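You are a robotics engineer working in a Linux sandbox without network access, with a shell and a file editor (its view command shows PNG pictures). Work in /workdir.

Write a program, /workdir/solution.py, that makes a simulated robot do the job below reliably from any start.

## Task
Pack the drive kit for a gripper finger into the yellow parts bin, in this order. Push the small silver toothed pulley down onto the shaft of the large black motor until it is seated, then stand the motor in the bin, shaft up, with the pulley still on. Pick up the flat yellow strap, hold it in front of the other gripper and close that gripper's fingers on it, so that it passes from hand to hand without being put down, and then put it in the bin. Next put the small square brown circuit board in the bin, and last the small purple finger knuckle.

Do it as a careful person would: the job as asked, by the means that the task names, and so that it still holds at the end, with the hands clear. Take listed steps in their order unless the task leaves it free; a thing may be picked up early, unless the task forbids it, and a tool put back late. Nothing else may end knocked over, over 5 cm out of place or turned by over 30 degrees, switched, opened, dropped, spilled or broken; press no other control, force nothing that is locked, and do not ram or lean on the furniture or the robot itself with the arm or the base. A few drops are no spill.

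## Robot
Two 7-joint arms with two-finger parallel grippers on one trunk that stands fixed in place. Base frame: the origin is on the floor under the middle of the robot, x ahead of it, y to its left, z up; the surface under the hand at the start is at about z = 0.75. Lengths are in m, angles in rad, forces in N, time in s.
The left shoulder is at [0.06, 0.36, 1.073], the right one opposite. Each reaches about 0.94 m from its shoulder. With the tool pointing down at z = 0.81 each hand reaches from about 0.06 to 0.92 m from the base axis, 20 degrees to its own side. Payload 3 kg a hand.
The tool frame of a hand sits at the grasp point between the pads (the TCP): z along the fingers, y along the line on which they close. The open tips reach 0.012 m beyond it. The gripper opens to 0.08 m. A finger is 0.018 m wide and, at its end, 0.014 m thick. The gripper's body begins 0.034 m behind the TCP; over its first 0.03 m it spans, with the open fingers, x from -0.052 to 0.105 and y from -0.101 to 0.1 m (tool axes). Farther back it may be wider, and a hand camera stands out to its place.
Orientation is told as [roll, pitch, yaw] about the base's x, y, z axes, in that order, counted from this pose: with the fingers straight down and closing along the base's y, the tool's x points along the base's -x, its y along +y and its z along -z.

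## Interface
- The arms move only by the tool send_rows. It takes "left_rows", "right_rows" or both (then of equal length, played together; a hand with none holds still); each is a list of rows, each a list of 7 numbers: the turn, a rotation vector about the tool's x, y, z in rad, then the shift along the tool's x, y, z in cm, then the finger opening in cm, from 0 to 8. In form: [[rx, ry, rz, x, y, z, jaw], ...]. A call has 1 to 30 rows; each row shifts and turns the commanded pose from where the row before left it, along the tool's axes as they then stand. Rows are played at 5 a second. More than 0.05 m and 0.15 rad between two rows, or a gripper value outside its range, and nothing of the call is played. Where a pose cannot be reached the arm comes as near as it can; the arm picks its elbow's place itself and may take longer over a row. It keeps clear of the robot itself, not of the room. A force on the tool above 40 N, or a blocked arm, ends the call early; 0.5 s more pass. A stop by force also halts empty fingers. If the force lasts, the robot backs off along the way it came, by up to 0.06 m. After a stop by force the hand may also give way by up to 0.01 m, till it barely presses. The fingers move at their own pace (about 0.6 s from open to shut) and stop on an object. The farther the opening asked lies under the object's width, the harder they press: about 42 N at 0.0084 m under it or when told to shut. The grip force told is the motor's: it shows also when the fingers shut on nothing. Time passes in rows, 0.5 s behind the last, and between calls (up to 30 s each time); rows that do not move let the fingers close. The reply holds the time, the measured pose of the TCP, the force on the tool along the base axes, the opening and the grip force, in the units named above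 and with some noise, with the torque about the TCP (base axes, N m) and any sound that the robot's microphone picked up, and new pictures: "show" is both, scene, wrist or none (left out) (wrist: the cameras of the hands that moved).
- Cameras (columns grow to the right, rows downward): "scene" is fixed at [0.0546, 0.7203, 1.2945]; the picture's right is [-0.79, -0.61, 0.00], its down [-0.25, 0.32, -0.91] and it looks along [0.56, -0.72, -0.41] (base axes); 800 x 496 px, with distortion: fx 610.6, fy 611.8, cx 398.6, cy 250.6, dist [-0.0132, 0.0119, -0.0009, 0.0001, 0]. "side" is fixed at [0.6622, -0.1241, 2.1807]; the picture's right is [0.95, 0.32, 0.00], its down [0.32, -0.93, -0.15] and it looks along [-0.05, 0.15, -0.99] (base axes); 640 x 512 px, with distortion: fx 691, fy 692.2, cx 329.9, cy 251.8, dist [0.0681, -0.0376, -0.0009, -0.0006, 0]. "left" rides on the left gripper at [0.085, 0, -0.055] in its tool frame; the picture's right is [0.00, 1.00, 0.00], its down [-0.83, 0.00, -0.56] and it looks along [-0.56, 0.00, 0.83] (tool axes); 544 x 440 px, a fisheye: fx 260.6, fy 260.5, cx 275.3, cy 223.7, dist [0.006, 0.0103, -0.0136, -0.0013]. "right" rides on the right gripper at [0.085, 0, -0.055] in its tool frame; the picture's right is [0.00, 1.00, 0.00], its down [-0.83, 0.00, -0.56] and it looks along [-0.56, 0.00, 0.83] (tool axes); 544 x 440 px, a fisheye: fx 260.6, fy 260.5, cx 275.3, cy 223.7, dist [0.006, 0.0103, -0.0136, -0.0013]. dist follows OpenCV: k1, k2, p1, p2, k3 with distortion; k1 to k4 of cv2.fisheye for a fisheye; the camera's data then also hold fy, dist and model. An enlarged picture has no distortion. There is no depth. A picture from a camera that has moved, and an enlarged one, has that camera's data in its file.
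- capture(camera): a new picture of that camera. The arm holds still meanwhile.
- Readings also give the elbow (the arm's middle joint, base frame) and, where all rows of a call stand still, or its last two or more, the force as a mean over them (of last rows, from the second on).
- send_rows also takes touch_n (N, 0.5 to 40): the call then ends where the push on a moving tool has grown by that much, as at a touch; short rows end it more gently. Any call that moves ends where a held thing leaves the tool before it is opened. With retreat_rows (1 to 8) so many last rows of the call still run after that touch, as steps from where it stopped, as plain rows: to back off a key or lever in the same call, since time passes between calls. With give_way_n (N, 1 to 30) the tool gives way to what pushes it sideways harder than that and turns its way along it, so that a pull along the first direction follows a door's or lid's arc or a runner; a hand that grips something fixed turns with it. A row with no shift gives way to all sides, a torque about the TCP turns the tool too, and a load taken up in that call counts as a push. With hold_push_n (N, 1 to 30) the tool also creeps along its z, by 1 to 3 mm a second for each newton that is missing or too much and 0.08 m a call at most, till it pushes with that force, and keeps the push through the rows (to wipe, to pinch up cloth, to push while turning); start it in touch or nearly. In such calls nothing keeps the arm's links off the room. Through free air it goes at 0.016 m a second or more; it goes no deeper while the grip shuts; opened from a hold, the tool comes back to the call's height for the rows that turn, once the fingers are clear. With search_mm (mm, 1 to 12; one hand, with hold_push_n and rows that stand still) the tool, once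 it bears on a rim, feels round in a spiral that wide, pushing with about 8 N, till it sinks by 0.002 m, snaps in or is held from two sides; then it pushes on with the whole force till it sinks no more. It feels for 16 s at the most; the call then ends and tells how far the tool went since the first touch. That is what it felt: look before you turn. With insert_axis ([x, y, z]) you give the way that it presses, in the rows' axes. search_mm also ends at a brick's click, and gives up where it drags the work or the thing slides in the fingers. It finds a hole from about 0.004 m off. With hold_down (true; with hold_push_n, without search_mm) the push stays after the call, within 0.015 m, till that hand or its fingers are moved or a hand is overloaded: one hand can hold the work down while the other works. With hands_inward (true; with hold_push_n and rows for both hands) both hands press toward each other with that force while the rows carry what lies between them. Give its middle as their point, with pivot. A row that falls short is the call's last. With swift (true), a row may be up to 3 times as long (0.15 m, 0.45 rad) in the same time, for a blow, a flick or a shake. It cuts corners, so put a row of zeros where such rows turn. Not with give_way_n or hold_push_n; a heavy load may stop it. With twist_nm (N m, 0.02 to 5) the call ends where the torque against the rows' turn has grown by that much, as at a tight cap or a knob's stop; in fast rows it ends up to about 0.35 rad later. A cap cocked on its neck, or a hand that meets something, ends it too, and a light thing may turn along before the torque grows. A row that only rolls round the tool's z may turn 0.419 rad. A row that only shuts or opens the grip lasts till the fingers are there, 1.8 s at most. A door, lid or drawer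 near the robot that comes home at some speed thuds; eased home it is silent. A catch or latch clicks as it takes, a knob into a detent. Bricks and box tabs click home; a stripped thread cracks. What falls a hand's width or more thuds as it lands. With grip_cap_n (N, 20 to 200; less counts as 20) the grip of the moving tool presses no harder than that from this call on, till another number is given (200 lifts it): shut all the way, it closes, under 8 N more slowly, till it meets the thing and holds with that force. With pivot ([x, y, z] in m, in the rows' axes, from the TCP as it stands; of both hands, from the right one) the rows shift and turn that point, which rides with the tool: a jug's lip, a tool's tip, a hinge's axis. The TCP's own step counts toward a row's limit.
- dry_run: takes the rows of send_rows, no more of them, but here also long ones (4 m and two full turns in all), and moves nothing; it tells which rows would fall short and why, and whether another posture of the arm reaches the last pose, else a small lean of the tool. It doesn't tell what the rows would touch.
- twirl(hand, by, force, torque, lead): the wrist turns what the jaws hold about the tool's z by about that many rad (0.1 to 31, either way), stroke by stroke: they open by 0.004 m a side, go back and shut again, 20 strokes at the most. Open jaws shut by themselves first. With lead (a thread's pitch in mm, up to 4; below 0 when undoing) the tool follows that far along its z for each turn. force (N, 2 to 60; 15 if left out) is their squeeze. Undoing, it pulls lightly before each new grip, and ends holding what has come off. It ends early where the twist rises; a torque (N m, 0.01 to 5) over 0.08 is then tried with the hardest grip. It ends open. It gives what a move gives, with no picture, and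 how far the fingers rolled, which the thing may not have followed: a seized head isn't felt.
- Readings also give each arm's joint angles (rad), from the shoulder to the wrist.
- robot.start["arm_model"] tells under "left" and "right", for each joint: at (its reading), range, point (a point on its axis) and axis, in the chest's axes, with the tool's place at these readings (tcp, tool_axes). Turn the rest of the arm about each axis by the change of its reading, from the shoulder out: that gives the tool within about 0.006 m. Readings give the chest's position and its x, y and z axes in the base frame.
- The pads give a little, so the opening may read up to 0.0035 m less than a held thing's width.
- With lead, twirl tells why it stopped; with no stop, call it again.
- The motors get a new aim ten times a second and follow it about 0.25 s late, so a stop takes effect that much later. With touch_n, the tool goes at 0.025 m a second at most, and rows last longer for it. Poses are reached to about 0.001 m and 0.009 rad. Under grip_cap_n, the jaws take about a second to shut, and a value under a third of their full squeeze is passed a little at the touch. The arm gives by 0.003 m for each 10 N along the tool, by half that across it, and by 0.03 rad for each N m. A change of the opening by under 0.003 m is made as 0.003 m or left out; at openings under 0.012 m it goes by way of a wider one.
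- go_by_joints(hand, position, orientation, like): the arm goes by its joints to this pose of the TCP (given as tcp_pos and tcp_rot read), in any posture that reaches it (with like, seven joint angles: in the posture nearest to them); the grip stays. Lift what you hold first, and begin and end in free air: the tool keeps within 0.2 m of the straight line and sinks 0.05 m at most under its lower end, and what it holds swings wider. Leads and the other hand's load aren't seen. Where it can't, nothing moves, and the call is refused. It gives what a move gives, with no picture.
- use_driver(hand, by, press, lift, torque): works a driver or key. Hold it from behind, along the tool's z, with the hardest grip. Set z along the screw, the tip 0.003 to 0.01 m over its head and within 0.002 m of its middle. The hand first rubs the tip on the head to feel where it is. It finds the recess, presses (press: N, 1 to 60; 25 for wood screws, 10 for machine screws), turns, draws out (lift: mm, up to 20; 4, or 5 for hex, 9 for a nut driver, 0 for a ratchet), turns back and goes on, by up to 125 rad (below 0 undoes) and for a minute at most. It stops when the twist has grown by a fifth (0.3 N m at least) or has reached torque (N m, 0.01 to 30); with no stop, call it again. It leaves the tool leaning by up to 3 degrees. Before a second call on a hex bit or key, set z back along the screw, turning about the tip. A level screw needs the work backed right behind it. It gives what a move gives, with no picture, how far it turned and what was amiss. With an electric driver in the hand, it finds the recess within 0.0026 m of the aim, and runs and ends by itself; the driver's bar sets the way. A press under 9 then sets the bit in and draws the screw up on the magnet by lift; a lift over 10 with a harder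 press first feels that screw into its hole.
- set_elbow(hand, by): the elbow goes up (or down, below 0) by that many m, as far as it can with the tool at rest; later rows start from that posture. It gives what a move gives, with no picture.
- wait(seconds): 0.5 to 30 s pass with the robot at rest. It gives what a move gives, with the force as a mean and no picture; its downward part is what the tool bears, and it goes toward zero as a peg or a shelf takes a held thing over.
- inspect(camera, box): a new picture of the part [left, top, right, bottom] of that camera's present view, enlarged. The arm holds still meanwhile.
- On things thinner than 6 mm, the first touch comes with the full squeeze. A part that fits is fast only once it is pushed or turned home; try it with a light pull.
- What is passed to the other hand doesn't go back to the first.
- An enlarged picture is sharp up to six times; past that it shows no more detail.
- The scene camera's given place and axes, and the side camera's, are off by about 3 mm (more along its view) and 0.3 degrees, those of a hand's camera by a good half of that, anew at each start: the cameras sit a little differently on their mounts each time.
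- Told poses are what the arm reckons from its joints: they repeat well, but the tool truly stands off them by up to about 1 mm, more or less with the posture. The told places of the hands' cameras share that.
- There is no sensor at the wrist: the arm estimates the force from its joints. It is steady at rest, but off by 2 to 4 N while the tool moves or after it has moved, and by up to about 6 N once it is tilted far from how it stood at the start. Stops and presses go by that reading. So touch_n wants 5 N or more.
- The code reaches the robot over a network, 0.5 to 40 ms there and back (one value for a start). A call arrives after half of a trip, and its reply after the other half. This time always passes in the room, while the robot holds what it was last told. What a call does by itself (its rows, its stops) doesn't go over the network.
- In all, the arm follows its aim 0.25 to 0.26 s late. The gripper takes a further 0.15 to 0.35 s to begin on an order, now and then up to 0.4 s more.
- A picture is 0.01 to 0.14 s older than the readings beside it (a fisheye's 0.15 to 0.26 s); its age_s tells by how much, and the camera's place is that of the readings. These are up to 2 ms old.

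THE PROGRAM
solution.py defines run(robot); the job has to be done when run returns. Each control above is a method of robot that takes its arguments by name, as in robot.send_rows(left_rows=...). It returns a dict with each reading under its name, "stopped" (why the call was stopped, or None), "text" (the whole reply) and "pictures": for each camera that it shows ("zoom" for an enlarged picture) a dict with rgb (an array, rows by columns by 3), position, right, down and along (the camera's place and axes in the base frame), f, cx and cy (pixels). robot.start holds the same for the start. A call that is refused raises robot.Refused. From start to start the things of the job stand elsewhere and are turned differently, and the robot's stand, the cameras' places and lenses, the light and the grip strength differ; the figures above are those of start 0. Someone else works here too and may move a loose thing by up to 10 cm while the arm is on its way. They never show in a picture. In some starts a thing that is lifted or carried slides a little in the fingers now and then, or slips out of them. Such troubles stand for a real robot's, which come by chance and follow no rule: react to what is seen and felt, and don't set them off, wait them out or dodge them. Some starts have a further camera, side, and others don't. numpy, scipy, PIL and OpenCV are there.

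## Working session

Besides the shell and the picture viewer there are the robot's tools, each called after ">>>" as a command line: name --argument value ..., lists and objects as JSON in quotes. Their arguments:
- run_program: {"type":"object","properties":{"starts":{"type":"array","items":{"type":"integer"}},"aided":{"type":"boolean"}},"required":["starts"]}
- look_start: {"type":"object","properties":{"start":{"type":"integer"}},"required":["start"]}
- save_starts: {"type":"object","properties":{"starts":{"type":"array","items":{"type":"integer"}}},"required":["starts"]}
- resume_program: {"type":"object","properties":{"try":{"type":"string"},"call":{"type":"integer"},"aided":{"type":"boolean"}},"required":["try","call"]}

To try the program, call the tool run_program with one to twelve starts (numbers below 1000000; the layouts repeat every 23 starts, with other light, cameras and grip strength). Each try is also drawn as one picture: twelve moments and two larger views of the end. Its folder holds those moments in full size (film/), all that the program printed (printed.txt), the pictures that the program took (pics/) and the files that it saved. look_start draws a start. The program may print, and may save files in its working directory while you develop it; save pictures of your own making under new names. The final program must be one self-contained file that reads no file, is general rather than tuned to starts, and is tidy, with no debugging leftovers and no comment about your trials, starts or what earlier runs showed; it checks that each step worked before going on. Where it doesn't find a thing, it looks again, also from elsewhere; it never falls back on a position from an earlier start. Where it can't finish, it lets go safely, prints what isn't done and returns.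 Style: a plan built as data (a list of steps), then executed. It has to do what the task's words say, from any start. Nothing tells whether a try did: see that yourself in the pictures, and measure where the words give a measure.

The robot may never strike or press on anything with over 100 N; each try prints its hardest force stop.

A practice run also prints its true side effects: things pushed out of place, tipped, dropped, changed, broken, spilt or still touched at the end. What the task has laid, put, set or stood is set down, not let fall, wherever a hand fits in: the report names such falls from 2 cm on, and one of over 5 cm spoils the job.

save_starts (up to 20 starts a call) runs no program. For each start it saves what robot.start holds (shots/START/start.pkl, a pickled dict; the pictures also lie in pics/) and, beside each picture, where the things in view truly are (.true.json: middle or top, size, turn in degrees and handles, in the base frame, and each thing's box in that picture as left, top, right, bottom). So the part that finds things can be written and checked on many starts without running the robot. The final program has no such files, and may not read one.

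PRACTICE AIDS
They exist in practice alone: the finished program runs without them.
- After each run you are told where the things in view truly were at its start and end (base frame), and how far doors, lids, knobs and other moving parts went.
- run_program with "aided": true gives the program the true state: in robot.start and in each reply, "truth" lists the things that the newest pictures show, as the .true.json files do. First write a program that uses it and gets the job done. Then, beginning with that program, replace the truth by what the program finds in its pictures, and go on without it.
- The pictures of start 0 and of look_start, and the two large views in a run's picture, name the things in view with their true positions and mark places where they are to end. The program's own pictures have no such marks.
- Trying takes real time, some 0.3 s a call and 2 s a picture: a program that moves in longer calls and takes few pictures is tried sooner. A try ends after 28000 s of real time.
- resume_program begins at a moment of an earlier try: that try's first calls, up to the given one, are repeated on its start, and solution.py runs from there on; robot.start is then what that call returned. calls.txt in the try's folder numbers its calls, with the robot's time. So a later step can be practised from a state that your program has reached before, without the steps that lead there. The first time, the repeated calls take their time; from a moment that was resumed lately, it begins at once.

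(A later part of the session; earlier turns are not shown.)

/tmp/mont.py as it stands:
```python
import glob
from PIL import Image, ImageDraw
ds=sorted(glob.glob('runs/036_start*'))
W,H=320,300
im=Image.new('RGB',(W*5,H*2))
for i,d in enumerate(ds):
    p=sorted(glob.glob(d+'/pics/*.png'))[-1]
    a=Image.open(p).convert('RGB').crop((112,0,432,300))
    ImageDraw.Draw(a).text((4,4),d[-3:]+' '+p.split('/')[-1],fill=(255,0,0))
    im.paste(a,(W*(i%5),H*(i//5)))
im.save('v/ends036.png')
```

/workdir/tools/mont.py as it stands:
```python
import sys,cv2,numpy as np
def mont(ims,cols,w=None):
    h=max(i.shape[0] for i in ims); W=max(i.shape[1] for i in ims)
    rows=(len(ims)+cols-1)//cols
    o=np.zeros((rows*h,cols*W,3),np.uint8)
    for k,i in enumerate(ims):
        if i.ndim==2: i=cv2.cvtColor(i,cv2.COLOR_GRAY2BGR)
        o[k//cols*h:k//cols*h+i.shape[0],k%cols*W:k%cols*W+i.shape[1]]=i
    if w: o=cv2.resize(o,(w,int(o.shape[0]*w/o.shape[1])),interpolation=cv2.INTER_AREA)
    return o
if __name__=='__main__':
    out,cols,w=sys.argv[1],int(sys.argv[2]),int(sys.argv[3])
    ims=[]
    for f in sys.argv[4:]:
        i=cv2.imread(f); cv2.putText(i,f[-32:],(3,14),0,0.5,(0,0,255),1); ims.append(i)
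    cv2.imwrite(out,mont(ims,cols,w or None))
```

>>> run_program --starts '[614,599,600,602,603,604,606,607,609,610]' --aided false

```text
start 614: the program ran to its end; ended at 382 s after 207 calls; force stops 0; side effects: small purple finger knuckle was let fall 2 cm into its place; picture: runs/039_start614/film.png
truly, at the start (base frame, m): large stepper motor shaft middle [0.614, -0.302, 0.809], turned to -0.0 degrees (shut 0.0, open 360.0); large stepper motor middle [0.618, -0.299, 0.775], turned 33.0 degrees; spares bin top [0.683, 0.166, 0.754], turned 67.0 degrees; yellow motor strap middle [0.565, -0.166, 0.752], turned 100.0 degrees; parts bin middle [0.683, 0.166, 0.812], turned 67.0 degrees; brown prototype board middle [0.547, -0.055, 0.752], turned -51.0 degrees; small purple finger knuckle middle [0.445, -0.017, 0.756], turned -125.0 degrees; boom forearm middle [0.667, -0.458, 1.056], turned to 0.0 degrees (shut 0.0, open 25.0); boom signal wire middle [0.685, -0.383, 0.98]; boom servo wire middle [0.697, -0.388, 0.966]; boom upper link middle [0.662, -0.489, 0.987], turned to -0.0 degrees (shut 0.0, open 20.0); boom video cable middle [0.731, -0.394, 0.98]; camera head middle [0.793, -0.313, 1.034], turned to 0.0 degrees (shut 0.0, open 40.0); camera head lead middle [0.776, -0.362, 1.01]; lens focus ring middle [0.822, -0.277, 1.041], turned to 0.0 degrees (shut 0.0, open 120.0); press lever middle [0.766, 0.48, 1.031], turned to -0.0 degrees (shut 0.0, open 125.0)
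truly, at the end (base frame, m): large stepper motor shaft middle [0.684, 0.139, 0.813], turned to 0.1 degrees (shut 0.0, open 360.0); large stepper motor middle [0.68, 0.14, 0.779], turned 157.0 degrees; spares bin top [0.683, 0.166, 0.754], turned 67.0 degrees; yellow motor strap middle [0.743, 0.153, 0.756], turned -113.0 degrees; parts bin middle [0.683, 0.166, 0.812], turned 67.0 degrees; brown prototype board middle [0.767, 0.171, 0.759], turned -22.0 degrees; small purple finger knuckle middle [0.733, 0.183, 0.761], turned -116.0 degrees; boom forearm middle [0.667, -0.458, 1.056], turned to 0.0 degrees (shut 0.0, open 25.0); bottle cap middle [0.46, -0.75, 0.966], turned 90.0 degrees; boom upper link middle [0.662, -0.489, 0.987], turned to -0.0 degrees (shut 0.0, open 20.0); boom signal wire middle [0.685, -0.383, 0.98]; boom servo wire middle [0.697, -0.388, 0.966]; boom video cable middle [0.731, -0.394, 0.98]; water bottle middle [0.46, -0.75, 0.854], turned 90.0 degrees; press lever middle [0.766, 0.48, 1.031], turned to -0.0 degrees (shut 0.0, open 125.0)
truly, parts that move: large stepper motor shaft turns from 0 (shut) to 360 (open) degrees: -0 at the start, -0 to 0.1 on the way, 0.1 at the end; boom forearm turns from 0 (shut) to 25 (open) degrees: 0 at the start, 0 to 0 on the way, 0 at the end; boom upper link turns from 0 (shut) to 20 (open) degrees: -0 at the start, -0 to -0 on the way, -0 at the end; camera head turns from 0 (shut) to 40 (open) degrees: 0 at the start, 0 to 0 on the way, 0 at the end; lens focus ring turns from 0 (shut) to 120 (open) degrees: 0 at the start, 0 to 0 on the way, 0 at the end; press lever turns from 0 (shut) to 125 (open) degrees: -0 at the start, -0 to -0 on the way, -0 at the end; press ram slides from 0 (shut)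 to 34 (open) mm: 0 at the start, 0 to 0 on the way, 0 at the end; boom turntable turns from 0 (shut) to 20 (open) degrees: -0 at the start, -0 to -0 on the way, -0 at the end
done: survey the bench
done: slide the pulley onto the motor's shaft
done: press the pulley home
done: stand the motor in the bin
done: pass the strap from hand to hand
done: put the strap in the bin
done: put the circuit board in the bin
done: put the knuckle in the bin

start 599: the program ran to its end; ended at 438 s after 226 calls; force stops 0; side effects: none; picture: runs/039_start599/film.png
truly, at the start (base frame, m): large stepper motor shaft middle [0.462, -0.207, 0.809], turned to -0.0 degrees (shut 0.0, open 360.0); large stepper motor middle [0.466, -0.205, 0.775], turned 20.0 degrees; spares bin top [0.732, 0.146, 0.754], turned -118.0 degrees; yellow motor strap middle [0.596, -0.195, 0.752], turned 56.0 degrees; parts bin middle [0.732, 0.146, 0.812], turned -118.0 degrees; brown prototype board middle [0.712, -0.149, 0.752], turned 44.0 degrees; small purple finger knuckle middle [0.72, 0.351, 0.756], turned -163.0 degrees; boom forearm middle [0.717, -0.358, 1.056], turned to 0.0 degrees (shut 0.0, open 25.0); boom signal wire middle [0.735, -0.283, 0.98]; boom upper link middle [0.712, -0.389, 0.987], turned to -0.0 degrees (shut 0.0, open 20.0); boom servo wire middle [0.747, -0.288, 0.966]; boom video cable middle [0.781, -0.294, 0.98]; camera head lead middle [0.826, -0.262, 1.01]; camera head middle [0.843, -0.214, 1.034], turned to 0.0 degrees (shut 0.0, open 40.0); boom turntable middle [0.757, -0.299, 0.852], turned to -0.0 degrees (shut 0.0, open 20.0); lens focus ring middle [0.872, -0.177, 1.041], turned to 0.0 degrees (shut 0.0, open 120.0)
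truly, at the end (base frame, m): large stepper motor shaft middle [0.735, 0.173, 0.813], turned to 0.0 degrees (shut 0.0, open 360.0); large stepper motor middle [0.733, 0.169, 0.779], turned -119.0 degrees; spares bin top [0.732, 0.146, 0.754], turned -118.0 degrees; yellow motor strap middle [0.673, 0.168, 0.756], turned 62.0 degrees; parts bin middle [0.732, 0.146, 0.812], turned -118.0 degrees; brown prototype board middle [0.673, 0.138, 0.759], turned 151.0 degrees; small purple finger knuckle middle [0.673, 0.144, 0.768], turned -122.0 degrees; bottle cap middle [0.51, -0.65, 0.966], turned 90.0 degrees; water bottle middle [0.51, -0.65, 0.854], turned 90.0 degrees; boom forearm middle [0.717, -0.358, 1.056], turned to 0.0 degrees (shut 0.0, open 25.0); boom upper link middle [0.712, -0.389, 0.987], turned to -0.0 degrees (shut 0.0, open 20.0)
truly, parts that move: large stepper motor shaft turns from 0 (shut) to 360 (open) degrees: -0 at the start, -0 to -0 on the way, 0 at the end; boom forearm turns from 0 (shut) to 25 (open) degrees: 0 at the start, 0 to 0 on the way, 0 at the end; boom upper link turns from 0 (shut) to 20 (open) degrees: -0 at the start, -0 to -0 on the way, -0 at the end; camera head turns from 0 (shut) to 40 (open) degrees: 0 at the start, 0 to 0 on the way, 0 at the end; boom turntable turns from 0 (shut) to 20 (open) degrees: -0 at the start, -0 to -0 on the way, -0 at the end; lens focus ring turns from 0 (shut) to 120 (open) degrees: 0 at the start, 0 to 0 on the way, 0 at the end; press lever turns from 0 (shut) to 125 (open) degrees: -0 at the start, -0 to -0 on the way, -0 at the end; press ram slides from 0 (shut) to 34 (open) mm: 0 at the start, 0 to 0 on the way, 0 at the end
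done: survey the bench
done: slide the pulley onto the motor's shaft
done: press the pulley home
done: stand the motor in the bin
done: pass the strap from hand to hand
done: put the strap in the bin
done: put the circuit board in the bin
done: put the knuckle in the bin

start 600: the program ran to its end; ended at 1273 s after 637 calls; force stops 0; side effects: yellow motor strap was let fall 4 cm into its place; brown prototype board was let fall 4 cm into its place; small purple finger knuckle was let fall 3 cm into its place; picture: runs/039_start600/film.png
truly, at the start (base frame, m): large stepper motor shaft middle [0.554, -0.31, 0.809], turned to 0.0 degrees (shut 0.0, open 360.0); large stepper motor middle [0.551, -0.307, 0.775], turned 141.0 degrees; spares bin top [0.786, 0.012, 0.754], turned -158.0 degrees; yellow motor strap middle [0.714, -0.262, 0.752], turned 121.0 degrees; parts bin middle [0.786, 0.012, 0.812], turned -158.0 degrees; brown prototype board middle [0.528, -0.194, 0.752], turned -99.0 degrees; small purple finger knuckle middle [0.793, 0.209, 0.756], turned 103.0 degrees; boom forearm middle [0.767, -0.458, 1.056], turned to 0.0 degrees (shut 0.0, open 25.0); boom signal wire middle [0.785, -0.383, 0.98]; boom upper link middle [0.762, -0.489, 0.987], turned to -0.0 degrees (shut 0.0, open 20.0); boom servo wire middle [0.797, -0.388, 0.966]; boom video cable middle [0.831, -0.394, 0.98]; camera head lead middle [0.876, -0.362, 1.01]; black cable clip middle [0.584, 0.011, 0.755], turned 63.0 degrees; camera head middle [0.893, -0.313, 1.034], turned to 0.0 degrees (shut 0.0, open 40.0); boom turntable middle [0.807, -0.399, 0.852], turned to -0.0 degrees (shut 0.0, open 20.0)
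truly, at the end (base frame, m): large stepper motor shaft middle [0.838, -0.015, 0.813], turned to -0.1 degrees (shut 0.0, open 360.0); large stepper motor middle [0.84, -0.019, 0.779], turned -63.0 degrees; spares bin top [0.829, -0.031, 0.754], turned -154.0 degrees; yellow motor strap middle [0.807, 0.038, 0.756], turned -157.0 degrees; parts bin middle [0.829, -0.031, 0.812], turned -154.0 degrees; brown prototype board middle [0.773, 0.015, 0.758], turned 115.0 degrees; small purple finger knuckle middle [0.775, -0.009, 0.763], turned -168.0 degrees; bottle cap middle [0.56, -0.75, 0.966], turned 90.0 degrees; boom forearm middle [0.767, -0.458, 1.056], turned to 0.0 degrees (shut 0.0, open 25.0); boom upper link middle [0.762, -0.489, 0.987], turned to -0.0 degrees (shut 0.0, open 20.0)
truly, parts that move: large stepper motor shaft turns from 0 (shut) to 360 (open) degrees: 0 at the start, -0.1 to 0 on the way, -0.1 at the end; boom forearm turns from 0 (shut) to 25 (open) degrees: 0 at the start, 0 to 0 on the way, 0 at the end; boom upper link turns from 0 (shut) to 20 (open) degrees: -0 at the start, -0 to -0 on the way, -0 at the end; camera head turns from 0 (shut) to 40 (open) degrees: 0 at the start, 0 to 0 on the way, 0 at the end; boom turntable turns from 0 (shut) to 20 (open) degrees: -0 at the start, -0 to -0 on the way, -0 at the end; press lever turns from 0 (shut) to 125 (open) degrees: -0 at the start, -0 to -0 on the way, -0 at the end; lens focus ring turns from 0 (shut) to 120 (open) degrees: 0 at the start, 0 to 0 on the way, 0 at the end; parts scale tare button slides from 0 (shut) to 2 (open) mm: -0 at the start, -0 to -0 on the way, -0 at the end
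done: survey the bench
slide the pulley onto the motor's shaft: the fingers missed the pulley
slide the pulley onto the motor's shaft: found no way to get at the pulley
slide the pulley onto the motor's shaft: found no way to get at the pulley
slide the pulley onto the motor's shaft: the motor slipped out of the right hand
done: slide the pulley onto the motor's shaft
done: press the pulley home
done: stand the motor in the bin
done: pass the strap from hand to hand
done: put the strap in the bin
put the circuit board in the bin: the left hand cannot bring the board into the bin
put the circuit board in the bin: the left hand cannot bring the board into the bin
put the circuit board in the bin: the left hand cannot bring the board into the bin
put the circuit board in the bin: the left hand cannot bring the board into the bin
take stock: the board slipped out of the left hand
put the circuit board in the bin: the left hand cannot bring the board into the bin
put the circuit board in the bin: the left hand cannot bring the board into the bin
done: put the circuit board in the bin
done: put the knuckle in the bin

start 602: the program ran to its end; ended at 475 s after 236 calls; force stops 0; side effects: none; picture: runs/039_start602/film.png
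truly, at the start (base frame, m): large stepper motor shaft middle [0.556, -0.133, 0.809], turned to -0.0 degrees (shut 0.0, open 360.0); large stepper motor middle [0.553, -0.136, 0.775], turned -130.0 degrees; spares bin top [0.645, 0.244, 0.754], turned 31.0 degrees; yellow motor strap middle [0.596, -0.025, 0.752], turned 8.0 degrees; parts bin middle [0.645, 0.244, 0.812], turned 31.0 degrees; brown prototype board middle [0.71, -0.117, 0.752], turned -122.0 degrees; small purple finger knuckle middle [0.442, 0.053, 0.756], turned -135.0 degrees; boom signal wire middle [0.685, -0.333, 0.98]; boom servo wire middle [0.697, -0.338, 0.966]; boom forearm middle [0.667, -0.408, 1.056], turned to 0.0 degrees (shut 0.0, open 25.0); boom video cable middle [0.731, -0.344, 0.98]; camera head middle [0.793, -0.264, 1.034], turned to 0.0 degrees (shut 0.0, open 40.0); camera head lead middle [0.776, -0.312, 1.01]; lens focus ring middle [0.822, -0.227, 1.041], turned to 0.0 degrees (shut 0.0, open 120.0); boom upper link middle [0.662, -0.439, 0.987], turned to -0.0 degrees (shut 0.0, open 20.0); boom turntable middle [0.707, -0.349, 0.852], turned to -0.0 degrees (shut 0.0, open 20.0)
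truly, at the end (base frame, m): large stepper motor shaft middle [0.633, 0.221, 0.813], turned to 0.0 degrees (shut 0.0, open 360.0); large stepper motor middle [0.63, 0.225, 0.779], turned 121.0 degrees; spares bin top [0.645, 0.244, 0.754], turned 31.0 degrees; yellow motor strap middle [0.694, 0.196, 0.756], turned -148.0 degrees; parts bin middle [0.645, 0.244, 0.812], turned 31.0 degrees; brown prototype board middle [0.699, 0.216, 0.759], turned 126.0 degrees; small purple finger knuckle middle [0.696, 0.225, 0.765], turned 31.0 degrees; bottle cap middle [0.46, -0.7, 0.966], turned 90.0 degrees; boom forearm middle [0.667, -0.408, 1.056], turned to 0.0 degrees (shut 0.0, open 25.0); boom upper link middle [0.662, -0.439, 0.987], turned to -0.0 degrees (shut 0.0, open 20.0); water bottle middle [0.46, -0.7, 0.854], turned 90.0 degrees; boom signal wire middle [0.685, -0.333, 0.98]; boom servo wire middle [0.697, -0.338, 0.966]; boom video cable middle [0.731, -0.344, 0.98]; press lever middle [0.766, 0.53, 1.031], turned to -0.0 degrees (shut 0.0, open 125.0)
truly, parts that move: large stepper motor shaft turns from 0 (shut) to 360 (open) degrees: -0 at the start, -0 to -0 on the way, 0 at the end; boom forearm turns from 0 (shut) to 25 (open) degrees: 0 at the start, 0 to 0 on the way, 0 at the end; camera head turns from 0 (shut) to 40 (open) degrees: 0 at the start, 0 to 0 on the way, 0 at the end; lens focus ring turns from 0 (shut) to 120 (open) degrees: 0 at the start, 0 to 0 on the way, 0 at the end; boom upper link turns from 0 (shut) to 20 (open) degrees: -0 at the start, -0 to -0 on the way, -0 at the end; boom turntable turns from 0 (shut) to 20 (open) degrees: -0 at the start, -0 to -0 on the way, -0 at the end; press lever turns from 0 (shut) to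 125 (open) degrees: -0 at the start, -0 to -0 on the way, -0 at the end; press ram slides from 0 (shut) to 34 (open) mm: 0 at the start, 0 to 0 on the way, 0 at the end
done: survey the bench
done: slide the pulley onto the motor's shaft
done: press the pulley home
done: stand the motor in the bin
done: pass the strap from hand to hand
done: put the strap in the bin
done: put the circuit board in the bin
done: put the knuckle in the bin

start 603: the program ran to its end; ended at 559 s after 263 calls; force stops 0; side effects: none; picture: runs/039_start603/film.png
truly, at the start (base frame, m): large stepper motor shaft middle [0.754, -0.034, 0.809], turned to -0.0 degrees (shut 0.0, open 360.0); large stepper motor middle [0.75, -0.036, 0.775], turned -149.0 degrees; spares bin top [0.732, 0.162, 0.754], turned -5.0 degrees; yellow motor strap middle [0.642, -0.237, 0.752], turned -159.0 degrees; parts bin middle [0.732, 0.162, 0.812], turned -5.0 degrees; brown prototype board middle [0.562, 0.125, 0.752], turned -171.0 degrees; small purple finger knuckle middle [0.492, 0.444, 0.756], turned -179.0 degrees; boom forearm middle [0.717, -0.358, 1.056], turned to 0.0 degrees (shut 0.0, open 25.0); boom signal wire middle [0.735, -0.283, 0.98]; boom servo wire middle [0.747, -0.288, 0.966]; camera head middle [0.843, -0.213, 1.034], turned to 0.0 degrees (shut 0.0, open 40.0); boom video cable middle [0.781, -0.294, 0.98]; camera head lead middle [0.826, -0.262, 1.01]; boom upper link middle [0.712, -0.389, 0.987], turned to -0.0 degrees (shut 0.0, open 20.0); lens focus ring middle [0.872, -0.177, 1.041], turned to 0.0 degrees (shut 0.0, open 120.0); boom turntable middle [0.757, -0.299, 0.852], turned to -0.0 degrees (shut 0.0, open 20.0)
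truly, at the end (base frame, m): large stepper motor shaft middle [0.701, 0.155, 0.813], turned to -0.0 degrees (shut 0.0, open 360.0); large stepper motor middle [0.706, 0.154, 0.779], turned -5.0 degrees; spares bin top [0.732, 0.162, 0.754], turned -5.0 degrees; yellow motor strap middle [0.738, 0.098, 0.756], turned 173.0 degrees; parts bin middle [0.732, 0.162, 0.812], turned -5.0 degrees; brown prototype board middle [0.756, 0.111, 0.759], turned 91.0 degrees; small purple finger knuckle middle [0.756, 0.105, 0.769], turned 4.0 degrees; bottle cap middle [0.51, -0.65, 0.966], turned 90.0 degrees; water bottle middle [0.51, -0.65, 0.854], turned 90.0 degrees; boom forearm middle [0.717, -0.358, 1.056], turned to 0.0 degrees (shut 0.0, open 25.0); boom upper link middle [0.712, -0.389, 0.987], turned to -0.0 degrees (shut 0.0, open 20.0)
truly, parts that move: large stepper motor shaft turns from 0 (shut) to 360 (open) degrees: -0 at the start, -0 to -0 on the way, -0 at the end; boom forearm turns from 0 (shut) to 25 (open) degrees: 0 at the start, 0 to 0 on the way, 0 at the end; camera head turns from 0 (shut) to 40 (open) degrees: 0 at the start, 0 to 0 on the way, 0 at the end; boom upper link turns from 0 (shut) to 20 (open) degrees: -0 at the start, -0 to -0 on the way, -0 at the end; lens focus ring turns from 0 (shut) to 120 (open) degrees: 0 at the start, 0 to 0 on the way, 0 at the end; boom turntable turns from 0 (shut) to 20 (open) degrees: -0 at the start, -0 to -0 on the way, -0 at the end; press lever turns from 0 (shut) to 125 (open) degrees: -0 at the start, -0 to -0 on the way, -0 at the end; press ram slides from 0 (shut) to 34 (open) mm: 0 at the start, 0 to 0 on the way, 0 at the end
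done: survey the bench
done: slide the pulley onto the motor's shaft
done: press the pulley home
stand the motor in the bin: the motor slipped out of the left hand
take stock: the left hand has no clear way
done: stand the motor in the bin
done: pass the strap from hand to hand
done: put the strap in the bin
done: put the circuit board in the bin
done: put the knuckle in the bin

start 604: the program ran to its end; ended at 472 s after 225 calls; force stops 1, the hardest at 42 N; side effects: brown prototype board was let fall 2 cm into its place; picture: runs/039_start604/film.png
truly, at the start (base frame, m): large stepper motor shaft middle [0.569, -0.262, 0.809], turned to 0.0 degrees (shut 0.0, open 360.0); large stepper motor middle [0.568, -0.266, 0.775], turned -107.0 degrees; spares bin top [0.728, 0.113, 0.754], turned -38.0 degrees; yellow motor strap middle [0.649, -0.25, 0.752], turned -102.0 degrees; parts bin middle [0.728, 0.113, 0.812], turned -38.0 degrees; brown prototype board middle [0.73, -0.083, 0.752], turned -68.0 degrees; small purple finger knuckle middle [0.679, 0.362, 0.756], turned 89.0 degrees; boom forearm middle [0.717, -0.408, 1.056], turned to 0.0 degrees (shut 0.0, open 25.0); boom signal wire middle [0.735, -0.333, 0.98]; boom servo wire middle [0.747, -0.338, 0.966]; boom upper link middle [0.712, -0.439, 0.987], turned to -0.0 degrees (shut 0.0, open 20.0); boom video cable middle [0.781, -0.344, 0.98]; camera head lead middle [0.826, -0.312, 1.01]; camera head middle [0.843, -0.264, 1.034], turned to 0.0 degrees (shut 0.0, open 40.0); boom turntable middle [0.757, -0.349, 0.852], turned to -0.0 degrees (shut 0.0, open 20.0); lens focus ring middle [0.872, -0.227, 1.041], turned to 0.0 degrees (shut 0.0, open 120.0)
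truly, at the end (base frame, m): large stepper motor shaft middle [0.694, 0.125, 0.813], turned to 0.1 degrees (shut 0.0, open 360.0); large stepper motor middle [0.697, 0.128, 0.779], turned 52.0 degrees; spares bin top [0.728, 0.113, 0.754], turned -38.0 degrees; yellow motor strap middle [0.696, 0.064, 0.756], turned -31.0 degrees; parts bin middle [0.728, 0.113, 0.812], turned -38.0 degrees; brown prototype board middle [0.715, 0.055, 0.758], turned -39.0 degrees; small purple finger knuckle middle [0.708, 0.051, 0.766], turned 140.0 degrees; bottle cap middle [0.51, -0.7, 0.966], turned 90.0 degrees; boom forearm middle [0.717, -0.408, 1.056], turned to 0.0 degrees (shut 0.0, open 25.0); boom upper link middle [0.712, -0.439, 0.987], turned to -0.0 degrees (shut 0.0, open 20.0); water bottle middle [0.51, -0.7, 0.854], turned 90.0 degrees; boom signal wire middle [0.735, -0.333, 0.98]; boom servo wire middle [0.747, -0.338, 0.966]
truly, parts that move: large stepper motor shaft turns from 0 (shut) to 360 (open) degrees: 0 at the start, 0 to 0.1 on the way, 0.1 at the end; boom forearm turns from 0 (shut) to 25 (open) degrees: 0 at the start, 0 to 0 on the way, 0 at the end; boom upper link turns from 0 (shut) to 20 (open) degrees: -0 at the start, -0 to -0 on the way, -0 at the end; camera head turns from 0 (shut) to 40 (open) degrees: 0 at the start, 0 to 0 on the way, 0 at the end; boom turntable turns from 0 (shut) to 20 (open) degrees: -0 at the start, -0 to -0 on the way, -0 at the end; lens focus ring turns from 0 (shut) to 120 (open) degrees: 0 at the start, 0 to 0 on the way, 0 at the end; press lever turns from 0 (shut) to 125 (open) degrees: -0 at the start, -0 to -0 on the way, -0 at the end; press ram slides from 0 (shut) to 34 (open) mm: 0 at the start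, 0 to 0 on the way, 0 at the end
done: survey the bench
done: slide the pulley onto the motor's shaft
done: press the pulley home
done: stand the motor in the bin
done: pass the strap from hand to hand
done: put the strap in the bin
done: put the circuit board in the bin
done: put the knuckle in the bin

start 606: the program ran to its end; ended at 447 s after 234 calls; force stops 0; side effects: yellow motor strap was let fall 2 cm into its place; picture: runs/039_start606/film.png
truly, at the start (base frame, m): large stepper motor shaft middle [0.696, -0.221, 0.809], turned to -0.0 degrees (shut 0.0, open 360.0); large stepper motor middle [0.692, -0.221, 0.775], turned 176.0 degrees; spares bin top [0.706, 0.153, 0.754], turned -14.0 degrees; yellow motor strap middle [0.644, -0.159, 0.752], turned 179.0 degrees; parts bin middle [0.706, 0.153, 0.812], turned -14.0 degrees; brown prototype board middle [0.571, -0.351, 0.752], turned 163.0 degrees; small purple finger knuckle middle [0.451, 0.24, 0.756], turned -29.0 degrees; boom forearm middle [0.717, -0.408, 1.056], turned to 0.0 degrees (shut 0.0, open 25.0); boom signal wire middle [0.735, -0.333, 0.98]; boom servo wire middle [0.747, -0.338, 0.966]; boom upper link middle [0.712, -0.439, 0.987], turned to -0.0 degrees (shut 0.0, open 20.0); boom video cable middle [0.781, -0.344, 0.98]; camera head lead middle [0.826, -0.312, 1.01]; camera head middle [0.843, -0.264, 1.034], turned to 0.0 degrees (shut 0.0, open 40.0); lens focus ring middle [0.872, -0.227, 1.041], turned to 0.0 degrees (shut 0.0, open 120.0); boom turntable middle [0.757, -0.349, 0.852], turned to -0.0 degrees (shut 0.0, open 20.0)
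truly, at the end (base frame, m): large stepper motor shaft middle [0.719, 0.136, 0.813], turned to 0.0 degrees (shut 0.0, open 360.0); large stepper motor middle [0.718, 0.132, 0.779], turned -105.0 degrees; spares bin top [0.706, 0.153, 0.754], turned -14.0 degrees; yellow motor strap middle [0.675, 0.099, 0.756], turned 154.0 degrees; parts bin middle [0.706, 0.153, 0.812], turned -14.0 degrees; brown prototype board middle [0.656, 0.107, 0.758], turned -13.0 degrees; small purple finger knuckle middle [0.664, 0.09, 0.766], turned -11.0 degrees; bottle cap middle [0.51, -0.7, 0.966], turned 90.0 degrees; boom forearm middle [0.717, -0.408, 1.056], turned to 0.0 degrees (shut 0.0, open 25.0); boom upper link middle [0.712, -0.439, 0.987], turned to -0.0 degrees (shut 0.0, open 20.0); water bottle middle [0.51, -0.7, 0.854], turned 90.0 degrees; boom signal wire middle [0.735, -0.333, 0.98]
truly, parts that move: large stepper motor shaft turns from 0 (shut) to 360 (open) degrees: -0 at the start, -0 to -0 on the way, 0 at the end; boom forearm turns from 0 (shut) to 25 (open) degrees: 0 at the start, 0 to 0 on the way, 0 at the end; boom upper link turns from 0 (shut) to 20 (open) degrees: -0 at the start, -0 to -0 on the way, -0 at the end; camera head turns from 0 (shut) to 40 (open) degrees: 0 at the start, 0 to 0 on the way, 0 at the end; lens focus ring turns from 0 (shut) to 120 (open) degrees: 0 at the start, 0 to 0 on the way, 0 at the end; boom turntable turns from 0 (shut) to 20 (open) degrees: -0 at the start, -0 to -0 on the way, -0 at the end; press lever turns from 0 (shut) to 125 (open) degrees: -0 at the start, -0 to -0 on the way, -0 at the end; press ram slides from 0 (shut) to 34 (open) mm: 0 at the start, 0 to 0 on the way, 0 at the end
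done: survey the bench
done: slide the pulley onto the motor's shaft
done: press the pulley home
done: stand the motor in the bin
done: pass the strap from hand to hand
done: put the strap in the bin
done: put the circuit board in the bin
done: put the knuckle in the bin

start 607: the program ran to its end; ended at 483 s after 235 calls; force stops 0; side effects: none; picture: runs/039_start607/film.png
truly, at the start (base frame, m): large stepper motor shaft middle [0.526, -0.172, 0.809], turned to 0.0 degrees (shut 0.0, open 360.0); large stepper motor middle [0.53, -0.171, 0.775], turned 9.0 degrees; spares bin top [0.772, 0.112, 0.754], turned -99.0 degrees; yellow motor strap middle [0.673, -0.245, 0.752], turned -3.0 degrees; parts bin middle [0.772, 0.112, 0.812], turned -99.0 degrees; brown prototype board middle [0.807, -0.097, 0.752], turned -116.0 degrees; small purple finger knuckle middle [0.457, 0.126, 0.756], turned 100.0 degrees; boom forearm middle [0.717, -0.458, 1.056], turned to 0.0 degrees (shut 0.0, open 25.0); boom signal wire middle [0.735, -0.383, 0.98]; boom servo wire middle [0.747, -0.388, 0.966]; boom upper link middle [0.712, -0.489, 0.987], turned to -0.0 degrees (shut 0.0, open 20.0); boom video cable middle [0.781, -0.394, 0.98]; camera head lead middle [0.826, -0.362, 1.01]; camera head middle [0.843, -0.314, 1.034], turned to 0.0 degrees (shut 0.0, open 40.0); lens focus ring middle [0.872, -0.277, 1.041], turned to 0.0 degrees (shut 0.0, open 120.0); boom turntable middle [0.757, -0.399, 0.852], turned to -0.0 degrees (shut 0.0, open 20.0)
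truly, at the end (base frame, m): large stepper motor shaft middle [0.764, 0.134, 0.813], turned to -0.0 degrees (shut 0.0, open 360.0); large stepper motor middle [0.763, 0.129, 0.779], turned -98.0 degrees; spares bin top [0.772, 0.112, 0.754], turned -99.0 degrees; yellow motor strap middle [0.709, 0.106, 0.756], turned -97.0 degrees; parts bin middle [0.772, 0.112, 0.812], turned -99.0 degrees; brown prototype board middle [0.708, 0.08, 0.76], turned 162.0 degrees; small purple finger knuckle middle [0.711, 0.087, 0.768], turned -100.0 degrees; bottle cap middle [0.51, -0.75, 0.966], turned 90.0 degrees; boom forearm middle [0.717, -0.458, 1.056], turned to 0.0 degrees (shut 0.0, open 25.0); boom upper link middle [0.712, -0.489, 0.987], turned to -0.0 degrees (shut 0.0, open 20.0); boom signal wire middle [0.735, -0.383, 0.98]; water bottle middle [0.51, -0.75, 0.854], turned 90.0 degrees; boom servo wire middle [0.747, -0.388, 0.966]
truly, parts that move: large stepper motor shaft turns from 0 (shut) to 360 (open) degrees: 0 at the start, 0 to 0 on the way, -0 at the end; boom forearm turns from 0 (shut) to 25 (open) degrees: 0 at the start, 0 to 0 on the way, 0 at the end; boom upper link turns from 0 (shut) to 20 (open) degrees: -0 at the start, -0 to -0 on the way, -0 at the end; camera head turns from 0 (shut) to 40 (open) degrees: 0 at the start, 0 to 0 on the way, 0 at the end; lens focus ring turns from 0 (shut) to 120 (open) degrees: 0 at the start, 0 to 0 on the way, 0 at the end; boom turntable turns from 0 (shut) to 20 (open) degrees: -0 at the start, -0 to -0 on the way, -0 at the end; press lever turns from 0 (shut) to 125 (open) degrees: -0 at the start, -0 to -0 on the way, -0 at the end; press ram slides from 0 (shut) to 34 (open) mm: 0 at the start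, 0 to 0 on the way, 0 at the end
done: survey the bench
done: slide the pulley onto the motor's shaft
done: press the pulley home
done: stand the motor in the bin
done: pass the strap from hand to hand
done: put the strap in the bin
done: put the circuit board in the bin
done: put the knuckle in the bin

start 609: the program ran to its end; ended at 405 s after 209 calls; force stops 0; side effects: none; picture: runs/039_start609/film.png
truly, at the start (base frame, m): large stepper motor shaft middle [0.596, -0.206, 0.809], turned to -0.0 degrees (shut 0.0, open 360.0); large stepper motor middle [0.6, -0.206, 0.775], turned 3.0 degrees; spares bin top [0.676, 0.311, 0.754], turned 100.0 degrees; yellow motor strap middle [0.652, 0.113, 0.752], turned 106.0 degrees; parts bin middle [0.676, 0.311, 0.812], turned 100.0 degrees; brown prototype board middle [0.401, 0.117, 0.752], turned -132.0 degrees; small purple finger knuckle middle [0.594, 0.111, 0.756], turned -143.0 degrees; boom forearm middle [0.667, -0.358, 1.056], turned to 0.0 degrees (shut 0.0, open 25.0); boom signal wire middle [0.685, -0.283, 0.98]; boom servo wire middle [0.697, -0.288, 0.966]; camera head middle [0.793, -0.214, 1.034], turned to 0.0 degrees (shut 0.0, open 40.0); boom video cable middle [0.731, -0.294, 0.98]; camera head lead middle [0.776, -0.262, 1.01]; boom upper link middle [0.662, -0.389, 0.987], turned to -0.0 degrees (shut 0.0, open 20.0); lens focus ring middle [0.822, -0.177, 1.041], turned to 0.0 degrees (shut 0.0, open 120.0); press lever middle [0.766, 0.58, 1.031], turned to -0.0 degrees (shut 0.0, open 125.0)
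truly, at the end (base frame, m): large stepper motor shaft middle [0.684, 0.342, 0.813], turned to 0.0 degrees (shut 0.0, open 360.0); large stepper motor middle [0.683, 0.346, 0.779], turned 100.0 degrees; spares bin top [0.676, 0.311, 0.754], turned 100.0 degrees; yellow motor strap middle [0.742, 0.312, 0.756], turned -81.0 degrees; parts bin middle [0.676, 0.311, 0.812], turned 100.0 degrees; brown prototype board middle [0.73, 0.293, 0.759], turned 6.0 degrees; small purple finger knuckle middle [0.768, 0.283, 0.761], turned -82.0 degrees; bottle cap middle [0.46, -0.65, 0.966], turned 90.0 degrees; boom forearm middle [0.667, -0.358, 1.056], turned to 0.0 degrees (shut 0.0, open 25.0); boom upper link middle [0.662, -0.389, 0.987], turned to -0.0 degrees (shut 0.0, open 20.0); water bottle middle [0.46, -0.65, 0.854], turned 90.0 degrees; boom signal wire middle [0.685, -0.283, 0.98]; boom servo wire middle [0.697, -0.288, 0.966]; boom video cable middle [0.731, -0.294, 0.98]
truly, parts that move: large stepper motor shaft turns from 0 (shut) to 360 (open) degrees: -0 at the start, -0 to -0 on the way, 0 at the end; boom forearm turns from 0 (shut) to 25 (open) degrees: 0 at the start, 0 to 0 on the way, 0 at the end; camera head turns from 0 (shut) to 40 (open) degrees: 0 at the start, 0 to 0 on the way, 0 at the end; boom upper link turns from 0 (shut) to 20 (open) degrees: -0 at the start, -0 to -0 on the way, -0 at the end; lens focus ring turns from 0 (shut) to 120 (open) degrees: 0 at the start, 0 to 0 on the way, 0 at the end; press lever turns from 0 (shut) to 125 (open) degrees: -0 at the start, -0 to -0 on the way, -0 at the end; boom turntable turns from 0 (shut) to 20 (open) degrees: -0 at the start, -0 to -0 on the way, -0 at the end; press ram slides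 from 0 (shut) to 34 (open) mm: 0 at the start, 0 to 0 on the way, 0 at the end
done: survey the bench
done: slide the pulley onto the motor's shaft
done: press the pulley home
done: stand the motor in the bin
done: pass the strap from hand to hand
done: put the strap in the bin
done: put the circuit board in the bin
done: put the knuckle in the bin

start 610: the program ran to its end; ended at 429 s after 249 calls; force stops 0; side effects: perfboard was dropped, not set down; brown prototype board was let fall 18 cm into its place; picture: runs/039_start610/film.png
truly, at the start (base frame, m): large stepper motor shaft middle [0.51, -0.255, 0.809], turned to -0.0 degrees (shut 0.0, open 360.0); large stepper motor middle [0.511, -0.259, 0.775], turned -76.0 degrees; spares bin top [0.691, 0.19, 0.754], turned -150.0 degrees; yellow motor strap middle [0.578, -0.162, 0.752], turned 83.0 degrees; parts bin middle [0.691, 0.19, 0.812], turned -150.0 degrees; brown prototype board middle [0.449, 0.15, 0.752], turned 86.0 degrees; small purple finger knuckle middle [0.522, 0.291, 0.756], turned 154.0 degrees; boom signal wire middle [0.735, -0.333, 0.98]; boom forearm middle [0.717, -0.408, 1.056], turned to 0.0 degrees (shut 0.0, open 25.0); boom servo wire middle [0.747, -0.338, 0.966]; boom upper link middle [0.712, -0.439, 0.987], turned to -0.0 degrees (shut 0.0, open 20.0); boom video cable middle [0.781, -0.344, 0.98]; camera head lead middle [0.826, -0.312, 1.01]; camera head middle [0.843, -0.264, 1.034], turned to 0.0 degrees (shut 0.0, open 40.0); lens focus ring middle [0.872, -0.227, 1.041], turned to 0.0 degrees (shut 0.0, open 120.0); boom turntable middle [0.757, -0.349, 0.852], turned to -0.0 degrees (shut 0.0, open 20.0)
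truly, at the end (base frame, m): large stepper motor shaft middle [0.706, 0.213, 0.813], turned to -0.1 degrees (shut 0.0, open 360.0); large stepper motor middle [0.704, 0.217, 0.779], turned 120.0 degrees; spares bin top [0.691, 0.19, 0.754], turned -150.0 degrees; yellow motor strap middle [0.651, 0.241, 0.756], turned 31.0 degrees; parts bin middle [0.691, 0.19, 0.812], turned -150.0 degrees; brown prototype board middle [0.612, 0.235, 0.758], turned 125.0 degrees; small purple finger knuckle middle [0.638, 0.214, 0.763], turned -134.0 degrees; bottle cap middle [0.51, -0.7, 0.966], turned 90.0 degrees; boom forearm middle [0.717, -0.408, 1.056], turned to 0.0 degrees (shut 0.0, open 25.0); boom upper link middle [0.712, -0.439, 0.987], turned to -0.0 degrees (shut 0.0, open 20.0); water bottle middle [0.51, -0.7, 0.854], turned 90.0 degrees; boom signal wire middle [0.735, -0.333, 0.98]
truly, parts that move: large stepper motor shaft turns from 0 (shut) to 360 (open) degrees: -0 at the start, -0.1 to -0 on the way, -0.1 at the end; boom forearm turns from 0 (shut) to 25 (open) degrees: 0 at the start, 0 to 0 on the way, 0 at the end; boom upper link turns from 0 (shut) to 20 (open) degrees: -0 at the start, -0 to -0 on the way, -0 at the end; camera head turns from 0 (shut) to 40 (open) degrees: 0 at the start, 0 to 0 on the way, 0 at the end; lens focus ring turns from 0 (shut) to 120 (open) degrees: 0 at the start, 0 to 0 on the way, 0 at the end; boom turntable turns from 0 (shut) to 20 (open) degrees: -0 at the start, -0 to -0 on the way, -0 at the end; press lever turns from 0 (shut) to 125 (open) degrees: -0 at the start, -0 to -0 on the way, -0 at the end; press ram slides from 0 (shut) to 34 (open) mm: 0 at the start, 0 to 0 on the way, 0 at the end
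done: survey the bench
done: slide the pulley onto the motor's shaft
done: press the pulley home
done: stand the motor in the bin
done: pass the strap from hand to hand
done: put the strap in the bin
put the circuit board in the bin: the board slipped out of the left hand
done: put the circuit board in the bin
done: put the knuckle in the bin
```

```bash
cd /workdir; cmp solution.py v/cand_039.py && echo same; sed -i 's/036/039/g' /tmp/mont.py; python /tmp/mont.py; echo 604; cut -c1-200 runs/039_start604/calls.txt | awk 'NF>4' | head; echo 610; awk '$1>=160 && $1<=188' runs/039_start610/calls.txt | cut -c1-160 | tr '\n' ';'; echo; ls runs/039_start610/pics/*.png | sed 's/.*\///' | awk '$0>"180"' | tr '\n' ' '; echo; echo 600;  ls runs/039_start600/pics/*zoom.png | sed 's/.*\///' | tr '\n' ' '
```

```text
same
604
610
160 287.1 s send_rows;161 291.4 s send_rows;162 293.2 s send_rows;163 295.2 s send_rows;164 297.1 s send_rows;165 299.9 s send_rows;166 301.1 s send_rows;167 302.4 s send_rows;168 303.4 s wait;169 303.4 s capture;170 303.4 s inspect;171 308.6 s send_rows;172 310.1 s wait;173 313.2 s send_rows;174 314.9 s send_rows;175 317.2 s send_rows;176 318.2 s wait;177 318.2 s capture;178 319.3 s wait;179 319.3 s capture;180 322.4 s send_rows;181 323.4 s wait;182 323.4 s capture;183 324.4 s wait;184 324.4 s capture;185 326.7 s send_rows;186 327.8 s wait;187 327.8 s capture;188 328.8 s wait;
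181_left.png 182_zoom.png 186_left.png 187_zoom.png 199_left.png 200_zoom.png 208_left.png 210_right.png 213_left.png 215_right.png 218_left.png 220_right.png 223_left.png 225_right.png 229_left.png 231_right.png 234_left.png 236_right.png 239_left.png 241_right.png 244_left.png 246_right.png 250_left.png 252_right.png 256_left.png 260_left.png 261_zoom.png 269_left.png 270_zoom.png 274_left.png 283_left.png 
600
062_zoom.png 127_zoom.png 184_zoom.png 188_zoom.png 244_zoom.png 308_zoom.png 317_zoom.png 328_zoom.png 338_zoom.png 342_zoom.png 345_zoom.png 353_zoom.png 358_zoom.png 370_zoom.png 390_zoom.png 395_zoom.png 408_zoom.png 415_zoom.png 439_zoom.png 444_zoom.png 456_zoom.png 466_zoom.png 478_zoom.png 539_zoom.png 551_zoom.png 560_zoom.png 572_zoom.png 632_zoom.png 644_zoom.png 661_zoom.png 670_zoom.png 
```

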